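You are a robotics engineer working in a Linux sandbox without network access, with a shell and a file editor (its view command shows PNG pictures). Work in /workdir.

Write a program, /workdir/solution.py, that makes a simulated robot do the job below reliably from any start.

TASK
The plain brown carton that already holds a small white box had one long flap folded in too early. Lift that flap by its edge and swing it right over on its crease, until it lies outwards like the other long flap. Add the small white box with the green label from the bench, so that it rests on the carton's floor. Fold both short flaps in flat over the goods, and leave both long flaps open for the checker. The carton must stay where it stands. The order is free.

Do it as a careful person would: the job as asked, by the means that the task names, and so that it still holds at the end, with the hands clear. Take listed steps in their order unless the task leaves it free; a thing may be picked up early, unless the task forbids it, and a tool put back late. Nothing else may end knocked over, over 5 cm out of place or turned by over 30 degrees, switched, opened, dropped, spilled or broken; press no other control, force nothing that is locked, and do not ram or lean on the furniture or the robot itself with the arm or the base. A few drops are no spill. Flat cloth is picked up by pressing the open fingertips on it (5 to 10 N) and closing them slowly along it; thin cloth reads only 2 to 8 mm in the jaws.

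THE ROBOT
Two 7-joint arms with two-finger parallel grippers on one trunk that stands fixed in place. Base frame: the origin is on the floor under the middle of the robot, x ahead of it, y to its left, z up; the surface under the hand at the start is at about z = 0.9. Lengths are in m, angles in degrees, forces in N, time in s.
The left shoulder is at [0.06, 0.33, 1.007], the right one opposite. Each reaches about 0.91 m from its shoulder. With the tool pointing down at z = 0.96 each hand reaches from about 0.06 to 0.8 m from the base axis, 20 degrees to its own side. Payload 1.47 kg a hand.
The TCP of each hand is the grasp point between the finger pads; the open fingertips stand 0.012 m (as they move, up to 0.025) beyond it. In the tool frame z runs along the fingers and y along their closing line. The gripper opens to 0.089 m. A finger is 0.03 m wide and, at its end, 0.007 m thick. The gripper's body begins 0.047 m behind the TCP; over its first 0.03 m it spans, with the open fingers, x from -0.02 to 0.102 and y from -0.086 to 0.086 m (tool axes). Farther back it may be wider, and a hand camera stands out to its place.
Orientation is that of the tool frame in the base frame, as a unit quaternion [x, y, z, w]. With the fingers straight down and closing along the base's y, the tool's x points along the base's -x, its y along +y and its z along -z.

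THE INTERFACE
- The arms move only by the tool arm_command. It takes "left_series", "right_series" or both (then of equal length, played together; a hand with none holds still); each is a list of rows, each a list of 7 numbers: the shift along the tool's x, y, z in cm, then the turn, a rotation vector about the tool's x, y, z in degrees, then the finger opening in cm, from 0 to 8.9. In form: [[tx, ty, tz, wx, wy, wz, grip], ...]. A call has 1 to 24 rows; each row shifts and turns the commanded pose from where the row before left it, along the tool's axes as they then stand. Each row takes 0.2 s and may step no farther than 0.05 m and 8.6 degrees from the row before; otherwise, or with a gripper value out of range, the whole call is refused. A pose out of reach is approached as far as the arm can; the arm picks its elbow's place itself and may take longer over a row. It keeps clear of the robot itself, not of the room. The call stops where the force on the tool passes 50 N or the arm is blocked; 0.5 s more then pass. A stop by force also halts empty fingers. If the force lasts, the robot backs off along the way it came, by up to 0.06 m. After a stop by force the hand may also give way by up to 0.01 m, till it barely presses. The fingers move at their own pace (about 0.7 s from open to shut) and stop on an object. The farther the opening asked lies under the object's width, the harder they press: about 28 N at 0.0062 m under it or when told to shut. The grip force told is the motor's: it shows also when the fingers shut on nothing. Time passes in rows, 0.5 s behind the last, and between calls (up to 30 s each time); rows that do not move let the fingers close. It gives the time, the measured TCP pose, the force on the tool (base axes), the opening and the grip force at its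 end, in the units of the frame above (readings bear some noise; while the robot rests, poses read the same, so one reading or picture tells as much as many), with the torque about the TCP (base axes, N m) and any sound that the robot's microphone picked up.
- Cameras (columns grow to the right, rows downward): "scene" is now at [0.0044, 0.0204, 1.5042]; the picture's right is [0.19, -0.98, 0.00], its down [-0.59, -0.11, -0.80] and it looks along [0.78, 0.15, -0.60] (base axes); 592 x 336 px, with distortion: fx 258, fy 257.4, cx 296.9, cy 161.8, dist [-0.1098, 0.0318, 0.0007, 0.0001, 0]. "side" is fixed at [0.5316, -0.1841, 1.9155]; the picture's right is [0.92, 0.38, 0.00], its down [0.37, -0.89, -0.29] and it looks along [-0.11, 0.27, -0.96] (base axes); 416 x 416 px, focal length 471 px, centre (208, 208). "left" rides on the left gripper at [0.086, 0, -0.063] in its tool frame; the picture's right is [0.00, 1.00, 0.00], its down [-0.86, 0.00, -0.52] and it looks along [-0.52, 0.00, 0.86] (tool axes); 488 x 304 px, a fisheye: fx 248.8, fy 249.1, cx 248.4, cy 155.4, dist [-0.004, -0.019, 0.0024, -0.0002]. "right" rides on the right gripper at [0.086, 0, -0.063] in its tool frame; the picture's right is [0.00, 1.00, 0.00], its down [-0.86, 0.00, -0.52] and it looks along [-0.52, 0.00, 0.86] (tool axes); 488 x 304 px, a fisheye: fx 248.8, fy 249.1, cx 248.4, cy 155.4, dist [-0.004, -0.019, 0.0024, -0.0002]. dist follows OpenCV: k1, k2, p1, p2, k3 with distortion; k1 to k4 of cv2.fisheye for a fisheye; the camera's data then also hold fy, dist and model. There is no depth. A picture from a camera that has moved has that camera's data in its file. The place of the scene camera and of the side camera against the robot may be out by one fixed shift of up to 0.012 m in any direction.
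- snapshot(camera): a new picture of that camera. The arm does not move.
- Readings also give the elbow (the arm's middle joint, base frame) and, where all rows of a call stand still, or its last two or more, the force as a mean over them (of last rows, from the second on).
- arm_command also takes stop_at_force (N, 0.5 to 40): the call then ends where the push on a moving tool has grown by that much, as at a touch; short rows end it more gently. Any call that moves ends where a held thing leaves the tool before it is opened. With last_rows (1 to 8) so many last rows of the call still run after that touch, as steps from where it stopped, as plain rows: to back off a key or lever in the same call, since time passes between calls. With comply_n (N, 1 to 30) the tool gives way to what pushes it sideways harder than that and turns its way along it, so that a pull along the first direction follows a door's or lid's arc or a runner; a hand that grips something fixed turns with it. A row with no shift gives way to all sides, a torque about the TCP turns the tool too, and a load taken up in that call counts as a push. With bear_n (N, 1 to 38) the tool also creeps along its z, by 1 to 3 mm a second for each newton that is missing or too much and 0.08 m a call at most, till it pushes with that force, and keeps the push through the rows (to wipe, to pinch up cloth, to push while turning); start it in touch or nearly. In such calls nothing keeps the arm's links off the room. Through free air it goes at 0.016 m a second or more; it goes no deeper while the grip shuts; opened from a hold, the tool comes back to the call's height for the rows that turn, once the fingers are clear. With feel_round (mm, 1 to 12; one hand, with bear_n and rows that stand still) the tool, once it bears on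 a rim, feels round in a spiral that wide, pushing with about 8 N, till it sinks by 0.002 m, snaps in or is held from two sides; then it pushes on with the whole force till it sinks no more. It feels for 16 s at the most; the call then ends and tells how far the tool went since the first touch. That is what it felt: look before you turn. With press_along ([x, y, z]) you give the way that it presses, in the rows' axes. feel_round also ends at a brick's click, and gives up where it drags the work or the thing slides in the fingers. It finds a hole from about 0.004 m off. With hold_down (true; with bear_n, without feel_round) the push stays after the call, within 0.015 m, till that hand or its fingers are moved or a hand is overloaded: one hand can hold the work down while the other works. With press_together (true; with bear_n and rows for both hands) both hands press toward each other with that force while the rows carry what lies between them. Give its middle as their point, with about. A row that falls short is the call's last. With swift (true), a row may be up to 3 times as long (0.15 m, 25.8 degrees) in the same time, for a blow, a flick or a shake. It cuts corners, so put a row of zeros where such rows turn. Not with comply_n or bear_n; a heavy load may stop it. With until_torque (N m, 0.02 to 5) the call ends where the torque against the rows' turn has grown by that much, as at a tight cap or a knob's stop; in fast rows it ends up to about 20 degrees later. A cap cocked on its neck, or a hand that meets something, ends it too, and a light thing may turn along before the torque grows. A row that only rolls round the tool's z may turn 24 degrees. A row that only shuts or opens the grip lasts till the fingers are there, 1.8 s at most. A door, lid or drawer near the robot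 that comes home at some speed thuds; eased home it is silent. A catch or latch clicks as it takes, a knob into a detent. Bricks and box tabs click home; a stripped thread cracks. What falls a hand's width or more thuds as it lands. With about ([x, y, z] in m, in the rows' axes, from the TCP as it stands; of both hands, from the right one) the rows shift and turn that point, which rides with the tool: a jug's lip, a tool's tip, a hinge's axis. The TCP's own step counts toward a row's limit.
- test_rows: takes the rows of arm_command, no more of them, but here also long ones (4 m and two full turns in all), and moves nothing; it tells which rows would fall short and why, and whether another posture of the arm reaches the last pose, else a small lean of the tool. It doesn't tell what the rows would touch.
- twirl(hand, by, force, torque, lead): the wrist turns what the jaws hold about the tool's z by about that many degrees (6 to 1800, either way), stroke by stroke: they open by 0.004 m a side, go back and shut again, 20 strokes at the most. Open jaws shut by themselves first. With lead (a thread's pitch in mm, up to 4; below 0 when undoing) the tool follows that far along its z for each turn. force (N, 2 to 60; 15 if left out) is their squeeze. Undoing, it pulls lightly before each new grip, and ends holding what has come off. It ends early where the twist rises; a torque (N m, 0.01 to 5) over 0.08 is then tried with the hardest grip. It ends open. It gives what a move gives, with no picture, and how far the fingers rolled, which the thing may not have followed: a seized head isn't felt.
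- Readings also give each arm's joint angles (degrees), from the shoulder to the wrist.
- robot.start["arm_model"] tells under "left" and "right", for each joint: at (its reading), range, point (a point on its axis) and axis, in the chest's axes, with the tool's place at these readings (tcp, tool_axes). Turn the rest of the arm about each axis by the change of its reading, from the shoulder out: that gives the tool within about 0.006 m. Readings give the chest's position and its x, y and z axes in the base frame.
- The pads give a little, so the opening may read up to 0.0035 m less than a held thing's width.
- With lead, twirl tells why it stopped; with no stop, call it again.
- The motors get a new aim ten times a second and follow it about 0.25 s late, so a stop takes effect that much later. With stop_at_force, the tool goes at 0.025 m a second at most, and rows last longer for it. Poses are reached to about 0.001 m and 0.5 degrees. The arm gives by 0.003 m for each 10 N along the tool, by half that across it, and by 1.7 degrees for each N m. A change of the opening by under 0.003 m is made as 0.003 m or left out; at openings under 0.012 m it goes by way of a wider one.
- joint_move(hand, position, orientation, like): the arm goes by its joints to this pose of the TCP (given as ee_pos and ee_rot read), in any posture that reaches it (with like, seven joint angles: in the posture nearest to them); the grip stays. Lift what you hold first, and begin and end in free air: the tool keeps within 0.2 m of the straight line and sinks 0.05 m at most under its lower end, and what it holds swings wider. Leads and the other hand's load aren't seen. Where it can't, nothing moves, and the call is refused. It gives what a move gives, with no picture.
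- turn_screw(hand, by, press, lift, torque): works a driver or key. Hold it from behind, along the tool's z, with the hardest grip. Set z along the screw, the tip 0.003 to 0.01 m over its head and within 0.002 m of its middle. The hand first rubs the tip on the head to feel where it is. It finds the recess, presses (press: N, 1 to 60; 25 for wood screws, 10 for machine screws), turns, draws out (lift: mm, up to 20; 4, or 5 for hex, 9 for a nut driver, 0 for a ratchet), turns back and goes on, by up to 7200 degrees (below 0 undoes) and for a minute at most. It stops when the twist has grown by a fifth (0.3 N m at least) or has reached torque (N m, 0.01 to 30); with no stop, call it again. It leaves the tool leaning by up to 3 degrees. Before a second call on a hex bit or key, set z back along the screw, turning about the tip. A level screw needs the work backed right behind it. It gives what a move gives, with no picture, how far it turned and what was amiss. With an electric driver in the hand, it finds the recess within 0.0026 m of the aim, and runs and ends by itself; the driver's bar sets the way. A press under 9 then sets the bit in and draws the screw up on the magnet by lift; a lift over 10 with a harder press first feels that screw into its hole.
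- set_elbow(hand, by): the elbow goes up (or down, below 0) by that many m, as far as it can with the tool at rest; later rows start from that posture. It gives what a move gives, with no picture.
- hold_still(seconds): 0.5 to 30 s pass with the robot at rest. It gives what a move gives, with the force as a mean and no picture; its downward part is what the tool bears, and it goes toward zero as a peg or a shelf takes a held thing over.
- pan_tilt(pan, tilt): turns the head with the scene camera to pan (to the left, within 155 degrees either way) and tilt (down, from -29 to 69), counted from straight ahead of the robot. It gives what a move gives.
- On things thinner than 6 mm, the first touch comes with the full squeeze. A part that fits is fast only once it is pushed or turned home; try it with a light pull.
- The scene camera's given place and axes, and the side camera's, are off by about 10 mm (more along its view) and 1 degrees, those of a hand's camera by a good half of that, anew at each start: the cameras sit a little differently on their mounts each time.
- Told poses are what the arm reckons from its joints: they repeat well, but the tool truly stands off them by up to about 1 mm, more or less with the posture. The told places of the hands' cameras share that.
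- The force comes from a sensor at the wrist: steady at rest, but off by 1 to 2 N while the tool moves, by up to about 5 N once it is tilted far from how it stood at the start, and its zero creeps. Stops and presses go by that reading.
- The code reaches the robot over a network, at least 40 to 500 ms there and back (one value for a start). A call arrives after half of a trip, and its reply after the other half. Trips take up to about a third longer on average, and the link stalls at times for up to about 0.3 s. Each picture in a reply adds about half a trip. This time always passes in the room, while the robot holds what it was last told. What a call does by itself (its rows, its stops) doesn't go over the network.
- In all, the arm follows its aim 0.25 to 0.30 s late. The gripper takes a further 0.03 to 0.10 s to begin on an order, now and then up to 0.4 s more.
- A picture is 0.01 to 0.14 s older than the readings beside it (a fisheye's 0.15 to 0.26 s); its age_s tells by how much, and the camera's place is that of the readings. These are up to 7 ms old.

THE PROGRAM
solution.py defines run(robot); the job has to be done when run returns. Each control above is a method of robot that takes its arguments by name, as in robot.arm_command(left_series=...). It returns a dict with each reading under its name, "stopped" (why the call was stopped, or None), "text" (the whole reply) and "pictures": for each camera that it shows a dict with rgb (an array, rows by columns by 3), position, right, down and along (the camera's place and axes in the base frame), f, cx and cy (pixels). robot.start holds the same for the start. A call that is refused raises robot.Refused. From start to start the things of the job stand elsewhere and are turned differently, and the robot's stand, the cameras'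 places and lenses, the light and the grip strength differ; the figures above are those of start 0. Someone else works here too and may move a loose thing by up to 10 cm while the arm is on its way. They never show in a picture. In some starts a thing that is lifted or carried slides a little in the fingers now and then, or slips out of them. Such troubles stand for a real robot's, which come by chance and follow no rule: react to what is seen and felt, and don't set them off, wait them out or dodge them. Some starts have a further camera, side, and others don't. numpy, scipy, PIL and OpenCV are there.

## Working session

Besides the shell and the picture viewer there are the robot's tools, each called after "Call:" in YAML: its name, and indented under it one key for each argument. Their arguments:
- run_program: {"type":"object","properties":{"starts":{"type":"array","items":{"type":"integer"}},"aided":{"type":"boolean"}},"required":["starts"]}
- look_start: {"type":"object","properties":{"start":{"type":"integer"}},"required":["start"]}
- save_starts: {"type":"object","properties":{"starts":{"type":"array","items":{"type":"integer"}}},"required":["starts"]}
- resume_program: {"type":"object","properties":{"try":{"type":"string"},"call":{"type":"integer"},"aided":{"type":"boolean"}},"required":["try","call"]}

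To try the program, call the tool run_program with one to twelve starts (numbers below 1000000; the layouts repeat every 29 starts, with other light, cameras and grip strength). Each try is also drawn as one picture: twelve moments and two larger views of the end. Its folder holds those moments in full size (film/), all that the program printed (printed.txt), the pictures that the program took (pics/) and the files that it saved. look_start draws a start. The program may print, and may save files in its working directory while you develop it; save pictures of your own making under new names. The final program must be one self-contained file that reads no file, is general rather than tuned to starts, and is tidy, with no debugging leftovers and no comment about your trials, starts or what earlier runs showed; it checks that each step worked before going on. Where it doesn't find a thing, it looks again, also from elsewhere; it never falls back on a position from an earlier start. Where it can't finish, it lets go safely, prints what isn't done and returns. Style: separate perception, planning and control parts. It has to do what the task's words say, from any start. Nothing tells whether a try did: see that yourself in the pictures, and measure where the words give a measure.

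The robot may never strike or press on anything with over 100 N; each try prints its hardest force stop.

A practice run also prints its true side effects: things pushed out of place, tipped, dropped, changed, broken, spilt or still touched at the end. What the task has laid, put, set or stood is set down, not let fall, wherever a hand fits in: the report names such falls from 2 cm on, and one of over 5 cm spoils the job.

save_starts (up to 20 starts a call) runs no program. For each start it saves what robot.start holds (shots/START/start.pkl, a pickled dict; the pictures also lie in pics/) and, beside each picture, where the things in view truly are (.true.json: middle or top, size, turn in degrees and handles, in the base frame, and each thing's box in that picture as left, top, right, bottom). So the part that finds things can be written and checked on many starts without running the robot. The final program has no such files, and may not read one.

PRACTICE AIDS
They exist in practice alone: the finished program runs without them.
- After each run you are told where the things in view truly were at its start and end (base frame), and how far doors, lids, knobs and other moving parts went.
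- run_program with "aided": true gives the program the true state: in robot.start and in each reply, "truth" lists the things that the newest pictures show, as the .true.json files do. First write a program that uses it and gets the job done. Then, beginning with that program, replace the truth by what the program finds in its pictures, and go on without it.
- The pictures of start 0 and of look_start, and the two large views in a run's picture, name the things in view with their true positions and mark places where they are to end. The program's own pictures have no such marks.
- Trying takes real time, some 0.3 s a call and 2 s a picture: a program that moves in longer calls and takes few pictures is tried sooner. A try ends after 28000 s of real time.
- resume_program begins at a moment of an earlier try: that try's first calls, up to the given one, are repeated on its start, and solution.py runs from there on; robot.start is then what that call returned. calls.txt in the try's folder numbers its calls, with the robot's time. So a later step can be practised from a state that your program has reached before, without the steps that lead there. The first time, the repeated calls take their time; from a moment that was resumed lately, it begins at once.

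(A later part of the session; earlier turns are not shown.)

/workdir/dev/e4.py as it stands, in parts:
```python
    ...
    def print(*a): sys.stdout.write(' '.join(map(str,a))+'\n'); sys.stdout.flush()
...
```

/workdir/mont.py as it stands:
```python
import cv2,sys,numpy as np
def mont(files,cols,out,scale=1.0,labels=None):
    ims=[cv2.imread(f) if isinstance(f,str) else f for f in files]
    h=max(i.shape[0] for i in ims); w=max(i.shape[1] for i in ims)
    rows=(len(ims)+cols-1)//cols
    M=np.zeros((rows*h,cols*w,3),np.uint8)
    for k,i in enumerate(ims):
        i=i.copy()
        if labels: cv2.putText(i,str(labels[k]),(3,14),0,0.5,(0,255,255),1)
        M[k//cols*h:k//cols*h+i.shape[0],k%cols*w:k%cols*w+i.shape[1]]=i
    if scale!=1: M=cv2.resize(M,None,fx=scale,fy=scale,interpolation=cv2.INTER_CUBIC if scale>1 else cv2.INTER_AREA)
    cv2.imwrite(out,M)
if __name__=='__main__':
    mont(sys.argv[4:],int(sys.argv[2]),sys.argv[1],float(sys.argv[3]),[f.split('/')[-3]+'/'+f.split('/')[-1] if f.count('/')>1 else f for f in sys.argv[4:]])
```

Call:
run_program:
  starts: [138,139,140,141,142,143,144]
  aided: false

```text
start 138: the program ran to its end; ended at 834 s after 374 calls; force stops 0; side effects: none; picture: runs/022_start138/film.png
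truly, at the start (base frame, m): order box long back flap middle [0.676, -0.03, 1.023], turned to 21.6 degrees (shut 0.0, open 190.0); box of cable clips middle [0.499, 0.203, 0.925], turned 76.0 degrees; order box inside top [0.63, -0.03, 0.904], turned -90.0 degrees; order box short left flap middle [0.63, 0.111, 1.036], turned to 125.0 degrees (shut 0.0, open 190.0); order box short right flap middle [0.63, -0.171, 1.036], turned to 125.0 degrees (shut 0.0, open 190.0); order box long front flap middle [0.507, -0.03, 1.007], turned to 180.5 degrees (shut 0.0, open 190.0); box of wood screws middle [0.63, -0.09, 0.934], turned -90.0 degrees; order box middle [0.63, -0.03, 0.953], turned -90.0 degrees
truly, at the end (base frame, m): order box long back flap middle [0.753, -0.03, 1.007], turned to 181.4 degrees (shut 0.0, open 190.0); box of cable clips middle [0.636, 0.024, 0.929], turned 45.0 degrees; order box inside top [0.63, -0.03, 0.904], turned -90.0 degrees; order box short left flap middle [0.63, 0.048, 1.003], turned to 0.6 degrees (shut 0.0, open 190.0); order box short right flap middle [0.63, -0.108, 1.004], turned to 1.0 degrees (shut 0.0, open 190.0); order box long front flap middle [0.507, -0.03, 1.007], turned to 180.9 degrees (shut 0.0, open 190.0); staple gun lever middle [0.648, 0.506, 1.032], turned to -0.0 degrees (shut 0.0, open 22.0); staple gun magazine slider middle [0.629, 0.384, 0.916], slid to 0.0 (shut 0.0, open 0.09)
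truly, parts that move: order box long back flap turns from 0 (shut) to 190 (open) degrees: 21.6 at the start, 21.6 to 181.4 on the way, 181.4 at the end; order box short left flap turns from 0 (shut) to 190 (open) degrees: 125 at the start, 0.6 to 125.1 on the way, 0.6 at the end; order box short right flap turns from 0 (shut) to 190 (open) degrees: 125 at the start, 1 to 125.1 on the way, 1 at the end; order box long front flap turns from 0 (shut) to 190 (open) degrees: 180.5 at the start, 180.5 to 180.9 on the way, 180.9 at the end; staple gun lever turns from 0 (shut) to 22 (open) degrees: -0 at the start, -0 to -0 on the way, -0 at the end; staple gun magazine slider slides from 0 (shut) to 90 (open) mm: 0 at the start, 0 to 0 on the way, 0 at the end; tape gun tape roll turns from 0 (shut) to 360 (open) degrees: 0.1 at the start, 0.1 to 0.1 on the way, 0.1 at the end; tape gun pressure roller turns from 0 (shut) to 360 (open) degrees: -0 at the start, -0 to -0 on the way, -0 at the end
Trying again: the box was moved.
Trying again: the box can't be set down.
Done.

start 139: the program ran to its end; ended at 271 s after 149 calls; force stops 0; side effects: none; picture: runs/022_start139/film.png
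truly, at the start (base frame, m): order box long back flap middle [0.576, -0.18, 1.023], turned to 21.6 degrees (shut 0.0, open 190.0); box of cable clips middle [0.384, 0.108, 0.925], turned 37.0 degrees; order box inside top [0.53, -0.18, 0.904], turned -90.0 degrees; order box short left flap middle [0.53, -0.039, 1.036], turned to 125.0 degrees (shut 0.0, open 190.0); order box short right flap middle [0.53, -0.321, 1.036], turned to 125.0 degrees (shut 0.0, open 190.0); order box long front flap middle [0.407, -0.18, 1.007], turned to 180.5 degrees (shut 0.0, open 190.0); box of wood screws middle [0.53, -0.24, 0.934], turned -90.0 degrees; order box middle [0.53, -0.18, 0.953], turned -90.0 degrees; staple gun magazine slider middle [0.529, 0.234, 0.916], slid to 0.0 (shut 0.0, open 0.09); staple gun lever middle [0.548, 0.356, 1.032], turned to -0.0 degrees (shut 0.0, open 22.0)
truly, at the end (base frame, m): order box long back flap middle [0.653, -0.18, 1.008], turned to 180.3 degrees (shut 0.0, open 190.0); box of cable clips middle [0.527, -0.126, 0.929], turned -52.0 degrees; order box inside top [0.53, -0.18, 0.904], turned -90.0 degrees; order box short left flap middle [0.53, -0.102, 1.003], turned to -0.0 degrees (shut 0.0, open 190.0); order box short right flap middle [0.53, -0.258, 1.004], turned to 1.2 degrees (shut 0.0, open 190.0); order box long front flap middle [0.407, -0.18, 1.007], turned to 180.9 degrees (shut 0.0, open 190.0); staple gun lever middle [0.548, 0.356, 1.032], turned to -0.0 degrees (shut 0.0, open 22.0); staple gun middle [0.545, 0.336, 0.961], turned -99.0 degrees; box of wood screws middle [0.53, -0.24, 0.934], turned -90.0 degrees; order box middle [0.53, -0.18, 0.953], turned -90.0 degrees; staple gun magazine slider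 middle [0.529, 0.234, 0.916], slid to 0.0 (shut 0.0, open 0.09); cable reel first socket flap middle [0.605, 0.603, 1.096], turned to 0.0 degrees (shut 0.0, open 95.0); stretch film dispenser middle [0.669, 0.163, 0.936], turned -52.0 degrees
truly, parts that move: order box long back flap turns from 0 (shut) to 190 (open) degrees: 21.6 at the start, 21.6 to 180.3 on the way, 180.3 at the end; order box short left flap turns from 0 (shut) to 190 (open) degrees: 125 at the start, -0 to 125.1 on the way, -0 at the end; order box short right flap turns from 0 (shut) to 190 (open) degrees: 125 at the start, 1.2 to 125.1 on the way, 1.2 at the end; order box long front flap turns from 0 (shut) to 190 (open) degrees: 180.5 at the start, 180.5 to 180.9 on the way, 180.9 at the end; staple gun magazine slider slides from 0 (shut) to 90 (open) mm: 0 at the start, 0 to 0 on the way, 0 at the end; staple gun lever turns from 0 (shut) to 22 (open) degrees: -0 at the start, -0 to -0 on the way, -0 at the end; cable reel first socket flap turns from 0 (shut) to 95 (open) degrees: 0 at the start, 0 to 0 on the way, 0 at the end; tape gun tape roll turns from 0 (shut) to 360 (open) degrees: 0.1 at the start, 0.1 to 0.1 on the way, 0.1 at the end
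Done.

start 140: the program ran to its end; ended at 315 s after 147 calls; force stops 0; side effects: none; picture: runs/022_start140/film.png
truly, at the start (base frame, m): order box long back flap middle [0.576, -0.13, 1.023], turned to 21.6 degrees (shut 0.0, open 190.0); box of cable clips middle [0.303, 0.129, 0.925], turned 119.0 degrees; order box inside top [0.53, -0.13, 0.904], turned -90.0 degrees; order box short left flap middle [0.53, 0.011, 1.036], turned to 125.0 degrees (shut 0.0, open 190.0); order box short right flap middle [0.53, -0.271, 1.036], turned to 125.0 degrees (shut 0.0, open 190.0); order box long front flap middle [0.407, -0.13, 1.007], turned to 180.5 degrees (shut 0.0, open 190.0); box of wood screws middle [0.53, -0.19, 0.934], turned -90.0 degrees; order box middle [0.53, -0.13, 0.953], turned -90.0 degrees
truly, at the end (base frame, m): order box long back flap middle [0.653, -0.13, 1.008], turned to 180.2 degrees (shut 0.0, open 190.0); box of cable clips middle [0.53, -0.08, 0.929], turned 60.0 degrees; order box short left flap middle [0.53, -0.052, 1.003], turned to 0.1 degrees (shut 0.0, open 190.0); order box short right flap middle [0.53, -0.208, 1.003], turned to 0.5 degrees (shut 0.0, open 190.0); order box long front flap middle [0.407, -0.13, 1.007], turned to 181.1 degrees (shut 0.0, open 190.0); staple gun lever middle [0.548, 0.406, 1.032], turned to -0.0 degrees (shut 0.0, open 22.0); box of wood screws middle [0.53, -0.19, 0.934], turned -90.0 degrees; staple gun middle [0.545, 0.386, 0.961], turned -99.0 degrees; staple gun magazine slider middle [0.529, 0.284, 0.916], slid to 0.0 (shut 0.0, open 0.09); order box middle [0.53, -0.13, 0.953], turned -90.0 degrees; stretch film dispenser middle [0.669, 0.213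, 0.936], turned -52.0 degrees; tape gun middle [0.638, -0.436, 0.933], turned -112.0 degrees
truly, parts that move: order box long back flap turns from 0 (shut) to 190 (open) degrees: 21.6 at the start, 21.6 to 180.2 on the way, 180.2 at the end; order box short left flap turns from 0 (shut) to 190 (open) degrees: 125 at the start, 0.1 to 125.1 on the way, 0.1 at the end; order box short right flap turns from 0 (shut) to 190 (open) degrees: 125 at the start, 0.5 to 125.2 on the way, 0.5 at the end; order box long front flap turns from 0 (shut) to 190 (open) degrees: 180.5 at the start, 180.5 to 181.1 on the way, 181.1 at the end; staple gun lever turns from 0 (shut) to 22 (open) degrees: -0 at the start, -0 to -0 on the way, -0 at the end; staple gun magazine slider slides from 0 (shut) to 90 (open) mm: 0 at the start, 0 to 0 on the way, 0 at the end; tape gun tape roll turns from 0 (shut) to 360 (open) degrees: 0.1 at the start, 0.1 to 0.1 on the way, 0.1 at the end; stretch film dispenser film roll turns from 0 (shut) to 360 (open) degrees: -0 at the start, -0 to -0 on the way, -0 at the end
Done.

start 141: the program ran to its end; ended at 459 s after 255 calls; force stops 0; side effects: none; picture: runs/022_start141/film.png
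truly, at the start (base frame, m): order box long back flap middle [0.626, -0.08, 1.023], turned to 21.6 degrees (shut 0.0, open 190.0); box of cable clips middle [0.413, 0.364, 0.925], turned -97.0 degrees; order box inside top [0.58, -0.08, 0.904], turned -90.0 degrees; order box short left flap middle [0.58, 0.061, 1.036], turned to 125.0 degrees (shut 0.0, open 190.0); order box short right flap middle [0.58, -0.221, 1.036], turned to 125.0 degrees (shut 0.0, open 190.0); order box long front flap middle [0.457, -0.08, 1.007], turned to 180.5 degrees (shut 0.0, open 190.0); staple gun magazine slider middle [0.579, 0.334, 0.916], slid to 0.0 (shut 0.0, open 0.09); staple gun lever middle [0.598, 0.456, 1.032], turned to -0.0 degrees (shut 0.0, open 22.0); order box middle [0.58, -0.08, 0.953], turned -90.0 degrees; box of wood screws middle [0.58, -0.14, 0.934], turned -90.0 degrees
truly, at the end (base frame, m): order box long back flap middle [0.703, -0.08, 1.007], turned to 180.8 degrees (shut 0.0, open 190.0); box of cable clips middle [0.575, -0.026, 0.929], turned -60.0 degrees; order box inside top [0.58, -0.08, 0.904], turned -90.0 degrees; order box short left flap middle [0.58, -0.002, 1.003], turned to 0.5 degrees (shut 0.0, open 190.0); order box short right flap middle [0.58, -0.158, 1.004], turned to 1.3 degrees (shut 0.0, open 190.0); order box long front flap middle [0.457, -0.08, 1.007], turned to 181.0 degrees (shut 0.0, open 190.0); staple gun lever middle [0.598, 0.456, 1.032], turned to -0.0 degrees (shut 0.0, open 22.0); staple gun magazine slider middle [0.579, 0.334, 0.916], slid to 0.0 (shut 0.0, open 0.09); box of wood screws middle [0.58, -0.14, 0.934], turned -90.0 degrees; staple gun middle [0.595, 0.436, 0.961], turned -99.0 degrees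; order box middle [0.58, -0.08, 0.953], turned -90.0 degrees
truly, parts that move: order box long back flap turns from 0 (shut) to 190 (open) degrees: 21.6 at the start, 21.6 to 180.8 on the way, 180.8 at the end; order box short left flap turns from 0 (shut) to 190 (open) degrees: 125 at the start, 0.5 to 125.1 on the way, 0.5 at the end; order box short right flap turns from 0 (shut) to 190 (open) degrees: 125 at the start, 1.3 to 125.1 on the way, 1.3 at the end; order box long front flap turns from 0 (shut) to 190 (open) degrees: 180.5 at the start, 180.5 to 181 on the way, 181 at the end; staple gun magazine slider slides from 0 (shut) to 90 (open) mm: 0 at the start, 0 to 0 on the way, 0 at the end; staple gun lever turns from 0 (shut) to 22 (open) degrees: -0 at the start, -0 to -0 on the way, -0 at the end; tape gun tape roll turns from 0 (shut) to 360 (open) degrees: 0.1 at the start, 0.1 to 0.1 on the way, 0.1 at the end; tape gun pressure roller turns from 0 (shut) to 360 (open) degrees: -0 at the start, -0 to -0 on the way, -0 at the end
Trying again: the box slipped out of the fingers.
Done.

start 142: the program ran to its end; ended at 294 s after 156 calls; force stops 0; side effects: none; picture: runs/022_start142/film.png
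truly, at the start (base frame, m): order box long back flap middle [0.576, -0.13, 1.023], turned to 21.6 degrees (shut 0.0, open 190.0); box of cable clips middle [0.378, 0.435, 0.925], turned -128.0 degrees; order box inside top [0.53, -0.13, 0.904], turned -90.0 degrees; order box short left flap middle [0.53, 0.011, 1.036], turned to 125.0 degrees (shut 0.0, open 190.0); order box short right flap middle [0.53, -0.271, 1.036], turned to 125.0 degrees (shut 0.0, open 190.0); order box long front flap middle [0.407, -0.13, 1.007], turned to 180.5 degrees (shut 0.0, open 190.0); staple gun magazine slider middle [0.529, 0.284, 0.916], slid to 0.0 (shut 0.0, open 0.09); order box middle [0.53, -0.13, 0.953], turned -90.0 degrees; box of wood screws middle [0.53, -0.19, 0.934], turned -90.0 degrees; staple gun lever middle [0.548, 0.406, 1.032], turned to -0.0 degrees (shut 0.0, open 22.0); stretch film dispenser middle [0.669, 0.213, 0.936], turned -52.0 degrees; staple gun middle [0.545, 0.386, 0.961], turned -99.0 degrees
truly, at the end (base frame, m): order box long back flap middle [0.653, -0.13, 1.007], turned to 181.4 degrees (shut 0.0, open 190.0); box of cable clips middle [0.524, -0.076, 0.929], turned 127.0 degrees; order box inside top [0.53, -0.13, 0.904], turned -90.0 degrees; order box short left flap middle [0.53, -0.052, 1.004], turned to 1.5 degrees (shut 0.0, open 190.0); order box short right flap middle [0.53, -0.208, 1.003], turned to 0.5 degrees (shut 0.0, open 190.0); order box long front flap middle [0.407, -0.13, 1.007], turned to 181.1 degrees (shut 0.0, open 190.0); staple gun lever middle [0.548, 0.406, 1.032], turned to -0.0 degrees (shut 0.0, open 22.0); box of wood screws middle [0.53, -0.19, 0.934], turned -90.0 degrees; staple gun middle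 [0.545, 0.386, 0.961], turned -99.0 degrees; staple gun magazine slider middle [0.529, 0.284, 0.916], slid to 0.0 (shut 0.0, open 0.09); order box middle [0.53, -0.13, 0.953], turned -90.0 degrees; stretch film dispenser middle [0.669, 0.213, 0.936], turned -52.0 degrees; tape gun middle [0.638, -0.436, 0.933], turned -112.0 degrees
truly, parts that move: order box long back flap turns from 0 (shut) to 190 (open) degrees: 21.6 at the start, 21.6 to 181.4 on the way, 181.4 at the end; order box short left flap turns from 0 (shut) to 190 (open) degrees: 125 at the start, 1.5 to 125.1 on the way, 1.5 at the end; order box short right flap turns from 0 (shut) to 190 (open) degrees: 125 at the start, 0.5 to 125.2 on the way, 0.5 at the end; order box long front flap turns from 0 (shut) to 190 (open) degrees: 180.5 at the start, 180.5 to 181.1 on the way, 181.1 at the end; staple gun magazine slider slides from 0 (shut) to 90 (open) mm: 0 at the start, 0 to 0 on the way, 0 at the end; staple gun lever turns from 0 (shut) to 22 (open) degrees: -0 at the start, -0 to -0 on the way, -0 at the end; tape gun tape roll turns from 0 (shut) to 360 (open) degrees: 0.1 at the start, 0.1 to 0.1 on the way, 0.1 at the end; stretch film dispenser film roll turns from 0 (shut) to 360 (open) degrees: -0 at the start, -0 to -0 on the way, -0 at the end
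Done.

start 143: the program ran to its end; ended at 257 s after 141 calls; force stops 0; side effects: none; picture: runs/022_start143/film.png
truly, at the start (base frame, m): order box long back flap middle [0.626, -0.13, 1.023], turned to 21.6 degrees (shut 0.0, open 190.0); box of cable clips middle [0.517, 0.213, 0.925], turned -28.0 degrees; order box inside top [0.58, -0.13, 0.904], turned -90.0 degrees; order box short left flap middle [0.58, 0.011, 1.036], turned to 125.0 degrees (shut 0.0, open 190.0); order box short right flap middle [0.58, -0.271, 1.036], turned to 125.0 degrees (shut 0.0, open 190.0); order box long front flap middle [0.457, -0.13, 1.007], turned to 180.5 degrees (shut 0.0, open 190.0); staple gun magazine slider middle [0.579, 0.284, 0.916], slid to 0.0 (shut 0.0, open 0.09); order box middle [0.58, -0.13, 0.953], turned -90.0 degrees; staple gun lever middle [0.598, 0.406, 1.032], turned to -0.0 degrees (shut 0.0, open 22.0); stretch film dispenser middle [0.719, 0.213, 0.936], turned -52.0 degrees; box of wood screws middle [0.58, -0.19, 0.934], turned -90.0 degrees
truly, at the end (base frame, m): order box long back flap middle [0.703, -0.13, 1.009], turned to 179.0 degrees (shut 0.0, open 190.0); box of cable clips middle [0.579, -0.076, 0.929], turned -53.0 degrees; order box inside top [0.58, -0.13, 0.904], turned -90.0 degrees; order box short left flap middle [0.58, -0.052, 1.003], turned to 0.5 degrees (shut 0.0, open 190.0); order box short right flap middle [0.58, -0.208, 1.004], turned to 1.4 degrees (shut 0.0, open 190.0); order box long front flap middle [0.457, -0.13, 1.007], turned to 180.9 degrees (shut 0.0, open 190.0); staple gun lever middle [0.598, 0.406, 1.032], turned to -0.0 degrees (shut 0.0, open 22.0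); box of wood screws middle [0.58, -0.19, 0.934], turned -90.0 degrees; staple gun magazine slider middle [0.579, 0.284, 0.916], slid to 0.0 (shut 0.0, open 0.09); staple gun middle [0.595, 0.386, 0.961], turned -99.0 degrees; order box middle [0.58, -0.13, 0.953], turned -90.0 degrees
truly, parts that move: order box long back flap turns from 0 (shut) to 190 (open) degrees: 21.6 at the start, 21.6 to 179 on the way, 179 at the end; order box short left flap turns from 0 (shut) to 190 (open) degrees: 125 at the start, 0.5 to 125.1 on the way, 0.5 at the end; order box short right flap turns from 0 (shut) to 190 (open) degrees: 125 at the start, 1.4 to 125.1 on the way, 1.4 at the end; order box long front flap turns from 0 (shut) to 190 (open) degrees: 180.5 at the start, 180.5 to 180.9 on the way, 180.9 at the end; staple gun magazine slider slides from 0 (shut) to 90 (open) mm: 0 at the start, 0 to 0 on the way, 0 at the end; staple gun lever turns from 0 (shut) to 22 (open) degrees: -0 at the start, -0 to -0 on the way, -0 at the end; tape gun tape roll turns from 0 (shut) to 360 (open) degrees: 0.1 at the start, 0.1 to 0.1 on the way, 0.1 at the end; cable reel first socket flap turns from 0 (shut) to 95 (open) degrees: 0 at the start, 0 to 0 on the way, 0 at the end
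Done.

start 144: the program ran to its end; ended at 280 s after 155 calls; force stops 0; side effects: none; picture: runs/022_start144/film.png
truly, at the start (base frame, m): order box long back flap middle [0.626, -0.18, 1.023], turned to 21.6 degrees (shut 0.0, open 190.0); box of cable clips middle [0.477, 0.298, 0.925], turned -174.0 degrees; order box inside top [0.58, -0.18, 0.904], turned -90.0 degrees; order box short left flap middle [0.58, -0.039, 1.036], turned to 125.0 degrees (shut 0.0, open 190.0); order box short right flap middle [0.58, -0.321, 1.036], turned to 125.0 degrees (shut 0.0, open 190.0); order box long front flap middle [0.457, -0.18, 1.007], turned to 180.5 degrees (shut 0.0, open 190.0); staple gun magazine slider middle [0.579, 0.234, 0.916], slid to 0.0 (shut 0.0, open 0.09); staple gun lever middle [0.598, 0.356, 1.032], turned to -0.0 degrees (shut 0.0, open 22.0); order box middle [0.58, -0.18, 0.953], turned -90.0 degrees; stretch film dispenser middle [0.719, 0.163, 0.936], turned -52.0 degrees; staple gun middle [0.595, 0.336, 0.961], turned -99.0 degrees; box of wood screws middle [0.58, -0.24, 0.934], turned -90.0 degrees
truly, at the end (base frame, m): order box long back flap middle [0.703, -0.18, 1.007], turned to 180.8 degrees (shut 0.0, open 190.0); box of cable clips middle [0.573, -0.126, 0.929], turned -52.0 degrees; order box inside top [0.58, -0.18, 0.904], turned -90.0 degrees; order box short left flap middle [0.58, -0.102, 1.003], turned to 0.5 degrees (shut 0.0, open 190.0); order box short right flap middle [0.58, -0.258, 1.004], turned to 1.1 degrees (shut 0.0, open 190.0); order box long front flap middle [0.457, -0.18, 1.007], turned to 181.0 degrees (shut 0.0, open 190.0); staple gun lever middle [0.598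, 0.356, 1.032], turned to -0.0 degrees (shut 0.0, open 22.0); box of wood screws middle [0.58, -0.24, 0.934], turned -90.0 degrees; staple gun middle [0.595, 0.336, 0.961], turned -99.0 degrees; order box middle [0.58, -0.18, 0.953], turned -90.0 degrees; staple gun magazine slider middle [0.579, 0.234, 0.916], slid to 0.0 (shut 0.0, open 0.09)
truly, parts that move: order box long back flap turns from 0 (shut) to 190 (open) degrees: 21.6 at the start, 21.6 to 180.8 on the way, 180.8 at the end; order box short left flap turns from 0 (shut) to 190 (open) degrees: 125 at the start, 0.5 to 125.1 on the way, 0.5 at the end; order box short right flap turns from 0 (shut) to 190 (open) degrees: 125 at the start, 1.1 to 125.1 on the way, 1.1 at the end; order box long front flap turns from 0 (shut) to 190 (open) degrees: 180.5 at the start, 180.5 to 181 on the way, 181 at the end; staple gun magazine slider slides from 0 (shut) to 90 (open) mm: 0 at the start, 0 to 0 on the way, 0 at the end; staple gun lever turns from 0 (shut) to 22 (open) degrees: -0 at the start, -0 to -0 on the way, -0 at the end; stretch film dispenser film roll turns from 0 (shut) to 360 (open) degrees: -0 at the start, -0 to -0 on the way, -0 at the end; cable reel first socket flap turns from 0 (shut) to 95 (open) degrees: 0 at the start, 0 to 0 on the way, 0 at the end
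Done.
```

View /workdir/runs/022_start138/film.png

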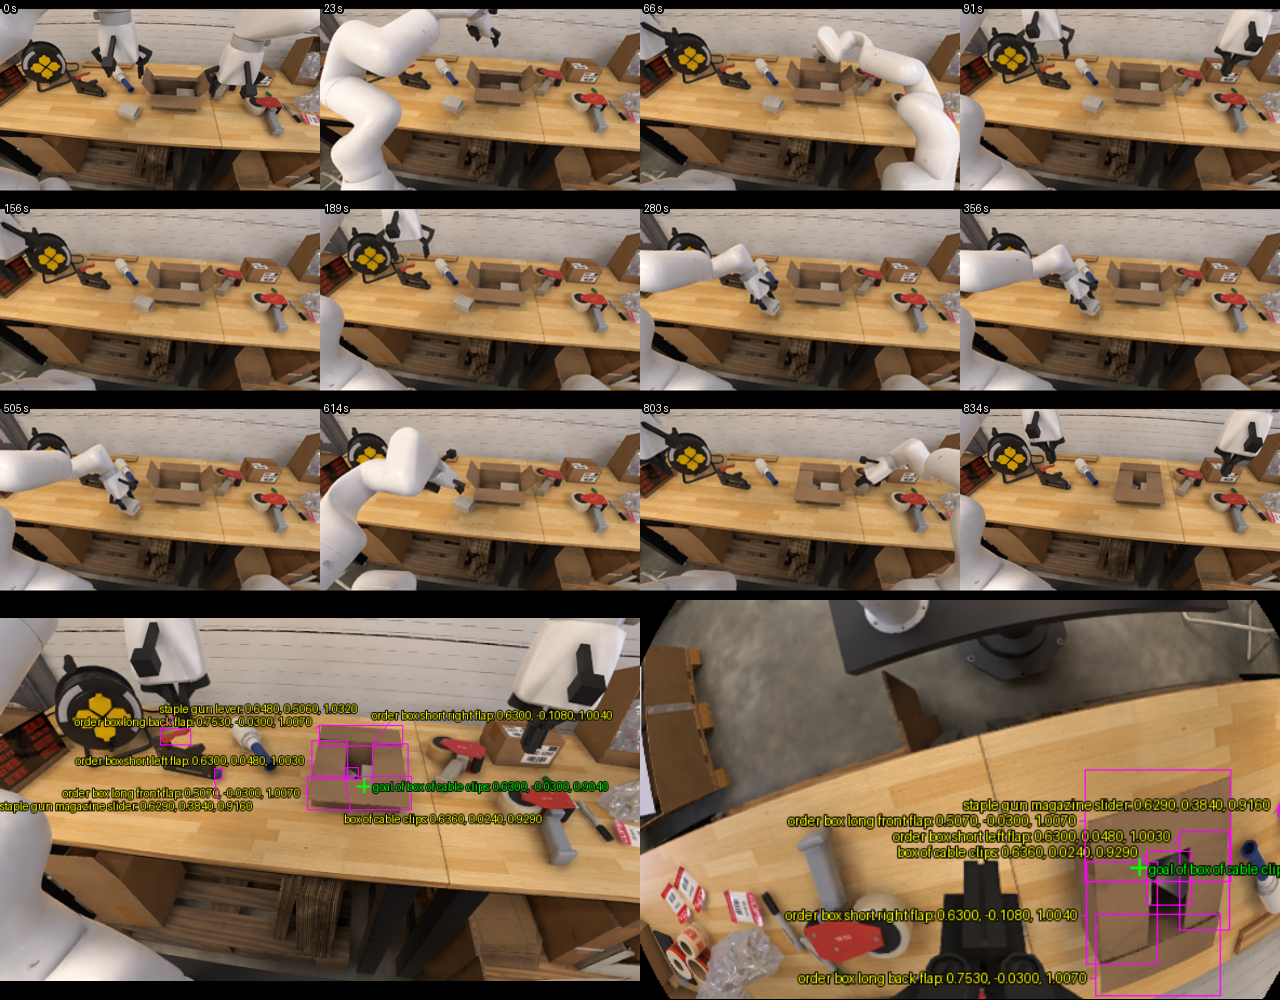

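```bash
cd /workdir/runs/022_start138; ls; ls pics | wc -l; head -c 1500 calls.txt; echo; wc calls.txt; cat /workdir/dev/wrap.py; cat /workdir/dev/data.py
```

```text
calls.txt
film
film.png
pics
printed.txt
solution.py
186
1 1.3 s arm_command
2 2.7 s arm_command
3 4.8 s arm_command
4 6.7 s arm_command
5 8.8 s joint_move
6 10.0 s pan_tilt
7 11.3 s hold_still
8 11.6 s snapshot
9 12.0 s snapshot
10 12.4 s snapshot
11 17.4 s arm_command
12 20.8 s arm_command
13 23.2 s arm_command
14 24.4 s hold_still
15 24.7 s snapshot
16 26.6 s arm_command
17 27.8 s hold_still
18 28.1 s snapshot
19 32.2 s arm_command
20 35.4 s arm_command
21 37.5 s set_elbow
22 40.6 s arm_command
23 44.2 s arm_command
24 45.5 s hold_still
25 45.7 s snapshot
26 47.6 s arm_command
27 48.9 s hold_still
28 49.2 s snapshot
29 53.4 s arm_command
30 55.8 s arm_command
31 59.2 s arm_command
32 62.4 s arm_command
33 65.8 s arm_command
34 67.2 s arm_command
35 69.6 s arm_command
36 71.0 s arm_command
37 73.8 s arm_command
38 75.9 s joint_move
39 77.1 s hold_still
40 77.4 s snapshot
41 79.5 s arm_command
42 80.8 s hold_still
43 81.0 s snapshot
44 84.5 s arm_command
45 86.8 s arm_command
46 90.8 s arm_command
47 92.0 s pan_tilt
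48 93.3 s hold_still
49 93.5 s snapshot
50 93.9 s snapshot
51 94.2 s snapshot
52 112.2 s arm_command
53 115.4 s arm_command
54 118.2 s arm_command
55 119.5 s hold_still
56 119.7 s snapshot
57 122.5 s arm_command
58 123.7 s hold_still
59 124.0 s snapshot
60 139.2 s arm_command
61 140.2 s arm_command
62 141.6 s hold_still
63 141.9 s snapshot
64 146.6 s arm_command
65 148.0 s hold_still
66 148.2 s snapshot
67 150.7 s arm_command
68 154.1 s arm_command
69 155.6 s arm_command
70 158.8 s arm_command
71 161.6 s arm_command
72
 374 1496 8446 calls.txt


# ============ DEV WRAPPER ============
import pickle as _pk, time as _time, sys as _sys, traceback as _tb
_run = run
_OUT = None
def _say(*a):
    _OUT.write(' '.join(str(x) for x in a) + '\n'); _OUT.flush()
class _Rec:
    def __init__(s, robot):
        s._r = robot; s.start = robot.start; s.Refused = robot.Refused; s.log = [('start', None, robot.start)]; s.truth = {}; s.t = 0; s.note(robot.start)
    def note(s, rep):
        for t in rep.get('truth') or []: s.truth[t['name']] = t
        s.t = rep.get('t', s.t)
    def __getattr__(s, name):
        f = getattr(s._r, name)
        def call(**kw):
            try: rep = f(**kw)
            except s.Refused as e:
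                _say('      REFUSED', name, e); raise
            s.log.append((name, kw, rep)); s.note(rep)
            if name == 'set_elbow': _say('      #%d elbow' % (len(s.log) - 1), kw['hand'], rep[kw['hand'] + '_elbow'], rep[kw['hand'] + '_joint angles'][2], rep['stopped'])
            if name == 'joint_move': _say('      #%d joint_move' % (len(s.log) - 1), kw['hand'], s.log[-2][2].get(kw['hand'] + '_joint angles'), '=>', rep[kw['hand'] + '_joint angles'], kw['position'], rep[kw['hand'] + '_ee_pos'], rep['stopped'], 'dt %.1f' % (rep['t'] - s.log[-2][2].get('t', 0)))
            if name == 'arm_command':
                side = 'left' if 'left_series' in kw else 'right'
                snd = [l for l in rep['text'].split('\n') if 'sound' in l.lower() or 'heard' in l.lower()]
                if rep['stopped'] or snd: _say('      #%d STOP' % (len(s.log) - 1), side, (rep['stopped'] or '')[:70], rep[side + '_ee_pos'], rep[side + '_force'], rep[side + '_width'], snd)
            return rep
        return call
def _d(x):
    if isinstance(x, Block):
        return 'Box(%s y%.0f tilt%.0f h%.0f)' % (x.place.round(4).tolist(), heading(x.axes[:, 0]), np.degrees(np.arccos(min(1, abs(x.axes[2, 2])))), x.half[2] * 2000)
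    if isinstance(x, Pose): return 'P(%s y%.0f z%s)' % (x.place.round(3).tolist(), heading(-x.axes[:, 0]), x.axes[:, 2].round(2).tolist())
    if isinstance(x, Carton): return 'Carton(%s %.1f %s)' % (x.place[:2].round(4).tolist(), x.yaw, [round(float(v), 1) for v in x.angles.values()])
    if isinstance(x, Grip): return 'Grip(%s z%s o%.3f c%.1f)' % (x.held.place.round(4).tolist(), x.held.axes[2].round(2).tolist(), x.opening, x.cost)
    if isinstance(x, Move): return 'Move(%s %s %s relay=%s)' % (x.side, _d(x.grip), _d(x.grip.tool_at(x.box)), _d(x.relay))
    if isinstance(x, Stroke): return 'Stroke(%s %s)' % (x.side, _d(x.entry))
    if isinstance(x, (tuple, list)): return '[' + ', '.join(_d(v) for v in x[:3]) + ('..%d' % len(x) if len(x) > 3 else '') + ']'
    if isinstance(x, (float, np.floating)): return '%.3f' % x
    if isinstance(x, np.ndarray): return str(x.round(3).tolist())
    return str(x) if isinstance(x, (str, bool, int, type(None), np.bool_)) else type(x).__name__
def _trace(rec):
    G = globals(); depth = [0]
    def wrap(owner, name, args=False, result=True):
        f = owner[name] if isinstance(owner, dict) else getattr(owner, name)
        def g(*a, **k):
            t = _time.process_time()
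            if args: _say('  ' * depth[0] + '#%d t%.0f > %s' % (len(rec.log) - 1, rec.t, name), *[_d(x) for x in a[1:]])
            depth[0] += 1
            try: r = f(*a, **k)
            except Setback as e:
                _say('  ' * depth[0] + '!! %s: %s' % (name, e)); raise
            finally: depth[0] -= 1
            if result and not (name == 'follow' and r):
                extra = ''
                if name in ('track_box', 'find_boxes', 'find_held') and 'box of cable clips' in rec.truth:
                    t_ = rec.truth['box of cable clips']; extra = '  TRUE %s y%s tilt%s' % (t_['centre'], t_['yaw'], t_['tilt'])
                if name == 'follow': extra = _d(a[0].tool(a[1])) + ' wanted ' + _d(a[2][-1])
                _say('  ' * depth[0] + '#%d %s -> %s (%.1fs)%s' % (len(rec.log) - 1, name, _d(r), _time.process_time() - t, extra))
            return r
        if isinstance(owner, dict): owner[name] = g
        else: setattr(owner, name, g)
    for n in ('find_carton', 'carton_support', 'find_boxes', 'track_box', 'find_held', 'plan_move', 'plan_righting', 'read_flaps', 'find_box'): wrap(G, n)
    fc = G['fit_carton']
    def fc2(c, v, *a, **k):
        r = fc(c, v, *a, **k)
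        if len(v) > 3: _say('  ' * depth[0] + 'fit_carton', _d(r))
        return r
    G['fit_carton'] = fc2
    for n in ('swing', 'inspect', 'take_box', 'put_box', 'let_go', 'check_carton', 'seek_box'): wrap(Job, n, True, False)
    wrap(Job, 'plan_way'); wrap(Rig, 'follow'); wrap(Job, 'set_flaps', False, False)
def run(robot, save=True):
    global _OUT
    _OUT = open('out.txt', 'w') if save else _sys.stdout
    rec = _Rec(robot); _trace(rec)
    try: _run(rec)
    except Exception:
        _say(_tb.format_exc()); raise
    finally:
        _say('end t', rec.t, 'calls', len(rec.log), 'cpu %.0f' % _time.process_time())
        if save: _pk.dump(rec.log, open('log.pkl', 'wb'))
import sys,pickle,glob,time,os
sys.path+=['/workdir','/workdir/dev']
exec(''.join(open(f).read() for f in sorted(glob.glob('/workdir/src/*.py'))),globals())
from mont import mont
np.set_printoptions(precision=3,suppress=True,linewidth=200)
def logs(pat='runs/006_start*'):
    for d in sorted(glob.glob('/workdir/'+pat),key=lambda d:(d.split('start')[0],int(d.split('start')[1]))):
        if os.path.exists(d+'/log.pkl'): yield d.split('/')[-1],pickle.load(open(d+'/log.pkl','rb'))
def tcp(rep,h): return Pose(np.array(rep[h+'_ee_pos']),Rotation.from_quat(rep[h+'_ee_rot']).as_matrix())
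def mkview(l,mounts,g=0.008):
    c=l['cam']; f=[]
    if c!='scene': f=[tcp(l['rep'],c).carry(b).grown(g) for b in finger_blocks(l['rep'][c+'_width'])]
    return View(c,l["pic"],mounts,f)
def zero(): return {n:np.zeros(6) for n in MOUNT_SPREAD}
def tcarton(l):
    T=l['truth']; o=T['order box']
    return Carton(np.array([*o['centre'][:2],0.9]),o['yaw']+90,{n:T['order box %s %s flap'%('long' if n in LONG_FLAPS else 'short',n)]['now'] for n in FLAPS})
def pick(L,tag,cam): return [l for l in L if l['tag']==tag and l['cam']==cam]
def draw(view,outlines,k=2):
    im=cv2.resize(view.picture['rgb'][...,::-1],None,fx=k,fy=k,interpolation=cv2.INTER_CUBIC)
    for o in outlines:
        for p,s in zip(view.project(o.points),o.support()):
            cv2.circle(im,tuple(int(round(((v+0.5)*k-0.5)*16)) for v in p),20,(0,int(255*s),int(255*(1-s))),-1,cv2.LINE_AA,4)
    return im
import json
def shots(rng=range(40)):
    for s in rng:
        d=pickle.load(open(f'/workdir/shots/{s}/start.pkl','rb')); th={}
        for f in glob.glob(f'/workdir/shots/{s}/pics/*.true.json'):
            for t in json.load(open(f))['things']: th[t['name']]=t
        yield s,[dict(tag='start',cam=c,pic=d['pictures'][c],rep=d,truth=th) for c in('scene','left','right')]
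def tbox(l,name='box of cable clips'):
    t=l['truth'][name]; return Block(np.array(t['centre']),turn('z',t['yaw']),np.array(t['size'])/2)

class Replay:
    """A log of the dev wrapper."""
    def __init__(s, run):
        s.log = pickle.load(open(f'/workdir/runs/{run}/log.pkl', 'rb')); s.mounts = zero()
        s.rig = Rig(type('R', (), dict(start=s.log[0][2]))()); s.rig.mounts = s.mounts
    def snaps(s, a=0, b=10**9): return [i for i, l in enumerate(s.log) if l[0] == 'snapshot' and a <= i <= b]
    def readings(s, i):
        while 'left_ee_pos' not in s.log[i][2]: i -= 1
        return s.log[i][2]
    def tool(s, i, side): return tcp(s.readings(i), side)
    def view(s, i):
        cam = s.log[i][1]['camera']; s.rig.readings = s.readings(i)
        return View(cam, s.log[i][2]['pictures'][cam], s.mounts, s.rig.hiding_blocks(cam))
    def truth(s, i):
        T = {}
        for l in s.log[:i + 1]:
            for t in l[2].get('truth') or []: T[t['name']] = t
        return T
    def box(s, i, name='box of cable clips'): return tbox(dict(truth=s.truth(i)), name)
    def carton(s, i): return tcarton(dict(truth=s.truth(i)))
    def calibrate(s):
        ids = s.snaps(0, 24); views = [s.view(i) for i in ids]
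        c = fit_carton(s.carton(ids[-1]), views, WIDE_SEARCH, calibrate=True); s.first = views
        return c
```

```bash
cd /workdir/runs/022_start138; sed -n 72,290p calls.txt | awk '{printf "%s:%s:%s ", $1,$2,substr($4,1,5)}'; echo; ls pics | tr '\n' ' '; cat /workdir/mont.py
```

```text
72:162.9:hold_ 73:163.2:snaps 74:165.1:arm_c 75:166.3:hold_ 76:166.7:snaps 77:170.0:arm_c 78:172.4:arm_c 79:175.4:arm_c 80:176.7:pan_t 81:177.9:hold_ 82:178.2:snaps 83:178.5:snaps 84:178.9:snaps 85:189.0:arm_c 86:192.4:arm_c 87:195.6:arm_c 88:196.8:hold_ 89:197.1:snaps 90:199.1:arm_c 91:200.3:hold_ 92:200.6:snaps 93:218.5:arm_c 94:219.8:arm_c 95:221.0:hold_ 96:221.3:snaps 97:226.0:arm_c 98:227.3:hold_ 99:227.5:snaps 100:231.3:arm_c 101:232.6:hold_ 102:232.9:snaps 103:234.2:arm_c 104:235.6:arm_c 105:236.9:hold_ 106:237.2:snaps 107:245.9:arm_c 108:247.2:hold_ 109:247.4:snaps 110:252.9:arm_c 111:254.9:arm_c 112:256.1:hold_ 113:256.4:snaps 114:261.9:arm_c 115:263.6:arm_c 116:264.9:hold_ 117:265.1:snaps 118:270.7:arm_c 119:272.9:arm_c 120:274.1:hold_ 121:274.4:snaps 122:280.1:arm_c 123:281.8:arm_c 124:283.0:hold_ 125:283.3:snaps 126:288.2:arm_c 127:290.4:arm_c 128:291.7:hold_ 129:291.9:snaps 130:298.7:arm_c 131:301.2:arm_c 132:302.5:hold_ 133:302.7:snaps 134:308.4:arm_c 135:310.2:arm_c 136:311.4:hold_ 137:311.7:snaps 138:316.5:arm_c 139:318.2:arm_c 140:319.5:hold_ 141:319.7:snaps 142:325.6:arm_c 143:327.7:arm_c 144:328.9:hold_ 145:329.2:snaps 146:336.8:arm_c 147:339.3:arm_c 148:340.5:hold_ 149:340.8:snaps 150:346.8:arm_c 151:348.6:arm_c 152:349.8:hold_ 153:350.1:snaps 154:355.7:arm_c 155:357.4:arm_c 156:358.6:hold_ 157:358.9:snaps 158:364.2:arm_c 159:366.1:arm_c 160:367.3:hold_ 161:367.6:snaps 162:373.5:arm_c 163:375.1:arm_c 164:376.4:hold_ 165:376.7:snaps 166:383.2:arm_c 167:384.8:arm_c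 168:386.1:hold_ 169:386.3:snaps 170:393.3:arm_c 171:394.9:arm_c 172:396.2:hold_ 173:396.4:snaps 174:402.9:arm_c 175:404.8:arm_c 176:406.0:hold_ 177:406.3:snaps 178:411.7:arm_c 179:413.4:arm_c 180:414.6:hold_ 181:415.0:snaps 182:420.9:arm_c 183:422.6:arm_c 184:423.8:hold_ 185:424.1:snaps 186:429.3:arm_c 187:430.9:arm_c 188:432.2:hold_ 189:432.4:snaps 190:438.5:arm_c 191:440.6:arm_c 192:441.8:hold_ 193:442.1:snaps 194:448.6:arm_c 195:450.2:arm_c 196:451.5:hold_ 197:451.7:snaps 198:457.8:arm_c 199:459.4:arm_c 200:460.7:hold_ 201:460.9:snaps 202:467.6:arm_c 203:469.4:arm_c 204:470.7:hold_ 205:471.0:snaps 206:476.8:arm_c 207:478.6:arm_c 208:479.8:hold_ 209:480.1:snaps 210:485.7:arm_c 211:488.2:arm_c 212:489.5:hold_ 213:489.7:snaps 214:495.6:arm_c 215:497.2:arm_c 216:498.4:hold_ 217:498.7:snaps 218:505.2:arm_c 219:506.8:arm_c 220:508.1:hold_ 221:508.4:snaps 222:515.1:arm_c 223:516.6:arm_c 224:519.9:arm_c 225:523.0:arm_c 226:526.3:arm_c 227:529.5:arm_c 228:532.7:arm_c 229:534.7:arm_c 230:540.1:arm_c 231:541.4:arm_c 232:544.2:arm_c 233:547.4:arm_c 234:549.6:arm_c 235:552.8:arm_c 236:556.4:arm_c 237:560.6:joint 238:561.9:hold_ 239:562.3:snaps 240:564.2:arm_c 241:565.4:hold_ 242:565.7:snaps 243:569.0:arm_c 244:571.4:arm_c 245:574.4:arm_c 246:575.6:pan_t 247:576.9:hold_ 248:577.1:snaps 249:577.5:snaps 250:577.9:snaps 251:587.5:arm_c 252:590.7:arm_c 253:593.5:arm_c 254:594.8:hold_ 255:595.1:snaps 256:597.0:arm_c 257:598.3:hold_ 258:598.6:snaps 259:613.9:arm_c 260:617.1:arm_c 261:618.3:arm_c 262:619.6:hold_ 263:619.8:snaps 264:624.2:arm_c 265:625.5:hold_ 266:625.8:snaps 267:629.3:arm_c 268:630.6:hold_ 269:630.9:snaps 270:632.4:arm_c 271:633.6:arm_c 272:634.9:hold_ 273:635.2:snaps 274:640.4:arm_c 275:641.6:hold_ 276:641.9:snaps 277:646.1:arm_c 278:648.6:arm_c 279:649.8:hold_ 280:650.1:snaps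 281:651.5:arm_c 282:654.3:arm_c 283:657.5:arm_c 284:658.7:arm_c 285:660.0:hold_ 286:660.3:snaps 287:662.2:arm_c 288:663.4:hold_ 289:663.7:snaps 290:675.1:arm_c 
000_left.json 000_left.png 000_right.json 000_right.png 000_scene.json 000_scene.png 000_side.json 000_side.png 009_scene.json 009_scene.png 010_left.json 010_left.png 011_right.json 011_right.png 018_left.json 018_left.png 021_left.json 021_left.png 031_right.json 031_right.png 034_right.json 034_right.png 051_right.json 051_right.png 054_right.json 054_right.png 062_scene.json 062_scene.png 063_left.json 063_left.png 064_right.json 064_right.png 071_left.json 071_left.png 074_left.json 074_left.png 079_left.json 079_left.png 083_left.json 083_left.png 091_right.json 091_right.png 095_right.json 095_right.png 102_scene.json 102_scene.png 103_left.json 103_left.png 104_right.json 104_right.png 110_left.json 110_left.png 114_left.json 114_left.png 119_left.json 119_left.png 122_left.json 122_left.png 126_left.json 126_left.png 130_left.json 130_left.png 134_left.json 134_left.png 138_left.json 138_left.png 143_left.json 143_left.png 147_left.json 147_left.png 152_left.json 152_left.png 156_left.json 156_left.png 161_left.json 161_left.png 165_left.json 165_left.png 170_left.json 170_left.png 174_left.json 174_left.png 179_left.json 179_left.png 183_left.json 183_left.png 188_left.json 188_left.png 192_left.json 192_left.png 197_left.json 197_left.png 201_left.json 201_left.png 206_left.json 206_left.png 210_left.json 210_left.png 214_left.json 214_left.png 219_left.json 219_left.png 223_left.json 223_left.png 227_left.json 227_left.png 232_left.json 232_left.png 236_left.json 236_left.png 240_left.json 240_left.png 245_left.json 245_left.png 249_left.json 249_left.png 253_left.json 253_left.png 258_left.json 258_left.png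 278_right.json 278_right.png 281_right.json 281_right.png 287_scene.json 287_scene.png 288_left.json 288_left.png 289_right.json 289_right.png 294_left.json 294_left.png 297_left.json 297_left.png 303_left.json 303_left.png 306_left.json 306_left.png 309_left.json 309_left.png 313_left.json 313_left.png 316_left.json 316_left.png 321_left.json 321_left.png 327_left.json 327_left.png 330_left.json 330_left.png 339_right.json 339_right.png 342_right.json 342_right.png 345_right.json 345_right.png 349_right.json 349_right.png 352_right.json 352_right.png 355_right.json 355_right.png 358_right.json 358_right.png 361_right.json 361_right.png 365_right.json 365_right.png 368_right.json 368_right.png 373_right.json 373_right.png 384_left.json 384_left.png 387_left.json 387_left.png 408_right.json 408_right.png 411_right.json 411_right.png 417_scene.json 417_scene.png 418_left.json 418_left.png 419_right.json 419_right.png import cv2,sys,numpy as np
def mont(files,cols,out,scale=1.0,labels=None):
    ims=[cv2.imread(f) if isinstance(f,str) else f for f in files]
    h=max(i.shape[0] for i in ims); w=max(i.shape[1] for i in ims)
    rows=(len(ims)+cols-1)//cols
    M=np.zeros((rows*h,cols*w,3),np.uint8)
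    for k,i in enumerate(ims):
        i=i.copy()
        if labels: cv2.putText(i,str(labels[k]),(3,14),0,0.5,(0,255,255),1)
        M[k//cols*h:k//cols*h+i.shape[0],k%cols*w:k%cols*w+i.shape[1]]=i
    if scale!=1: M=cv2.resize(M,None,fx=scale,fy=scale,interpolation=cv2.INTER_CUBIC if scale>1 else cv2.INTER_AREA)
    cv2.imwrite(out,M)
if __name__=='__main__':
    mont(sys.argv[4:],int(sys.argv[2]),sys.argv[1],float(sys.argv[3]),[f.split('/')[-3]+'/'+f.split('/')[-1] if f.count('/')>1 else f for f in sys.argv[4:]])
```

```bash
cd /workdir/runs/022_start138/pics; python3 /workdir/mont.py /workdir/v/a.png 3 1.0 122_left.png 126_left.png 130_left.png 134_left.png 138_left.png 143_left.png 147_left.png 152_left.png 156_left.png; python3 - <<'E'
import json,glob
for n in [119,122,126,130,134,138,143,147,152,156,161,165,170,174,179,183,188,192,197,201,206,210,214,219,223,227,232,236,240,245,249,253,258]:
    d=json.load(open(f'{n:03d}_left.json')); print(n,d['position'],d['along'])
E
```

```text
119 [0.508, 0.1426, 1.1535] [0.0366, 0.1124, -0.993]
122 [0.4969, 0.1185, 1.0899] [0.0442, 0.1138, -0.9925]
126 [0.4904, 0.1012, 1.0445] [0.0417, 0.1137, -0.9926]
130 [0.49, 0.0986, 1.0539] [0.0335, 0.1212, -0.9921]
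134 [0.4446, 0.1664, 1.0698] [0.0349, 0.1129, -0.993]
138 [0.4451, 0.1659, 1.0451] [0.0432, 0.1134, -0.9926]
143 [0.4445, 0.1656, 1.0676] [0.0426, 0.1143, -0.9925]
147 [0.4452, 0.1661, 1.0451] [0.0397, 0.1146, -0.9926]
152 [0.4448, 0.1661, 1.0679] [0.0371, 0.1144, -0.9927]
156 [0.446, 0.1666, 1.0453] [0.0383, 0.1153, -0.9926]
161 [0.4446, 0.1669, 1.0689] [0.0381, 0.1061, -0.9936]
165 [0.4451, 0.1657, 1.0455] [0.0386, 0.1148, -0.9926]
170 [0.4448, 0.1662, 1.0674] [0.0353, 0.1145, -0.9928]
174 [0.4446, 0.1668, 1.0453] [0.043, 0.1132, -0.9926]
179 [0.4453, 0.1665, 1.0693] [0.0333, 0.1121, -0.9931]
183 [0.4453, 0.1675, 1.0463] [0.0356, 0.1048, -0.9938]
188 [0.445, 0.1681, 1.0689] [0.035, 0.1031, -0.9941]
192 [0.444, 0.1666, 1.0453] [0.0423, 0.1132, -0.9927]
197 [0.4442, 0.1674, 1.0683] [0.0326, 0.1025, -0.9942]
201 [0.4452, 0.1667, 1.0458] [0.033, 0.1122, -0.9931]
206 [0.445, 0.1664, 1.0672] [0.0314, 0.1115, -0.9933]
210 [0.4439, 0.1671, 1.0457] [0.0405, 0.1088, -0.9932]
214 [0.4442, 0.167, 1.0671] [0.0369, 0.1073, -0.9936]
219 [0.4453, 0.1666, 1.0463] [0.0318, 0.1082, -0.9936]
223 [0.4446, 0.1671, 1.0669] [0.0344, 0.1079, -0.9936]
227 [0.4446, 0.1677, 1.0464] [0.0369, 0.104, -0.9939]
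232 [0.4451, 0.1676, 1.0675] [0.0306, 0.1025, -0.9943]
236 [0.445, 0.1681, 1.0467] [0.0281, 0.1049, -0.9941]
240 [0.4454, 0.1676, 1.0672] [0.0321, 0.1046, -0.994]
245 [0.4456, 0.167, 1.046] [0.0332, 0.1083, -0.9936]
249 [0.445, 0.1684, 1.0671] [0.0293, 0.098, -0.9948]
253 [0.4461, 0.1681, 1.0469] [0.0309, 0.0989, -0.9946]
258 [0.445, 0.1695, 1.0673] [0.0284, 0.089, -0.9957]
```

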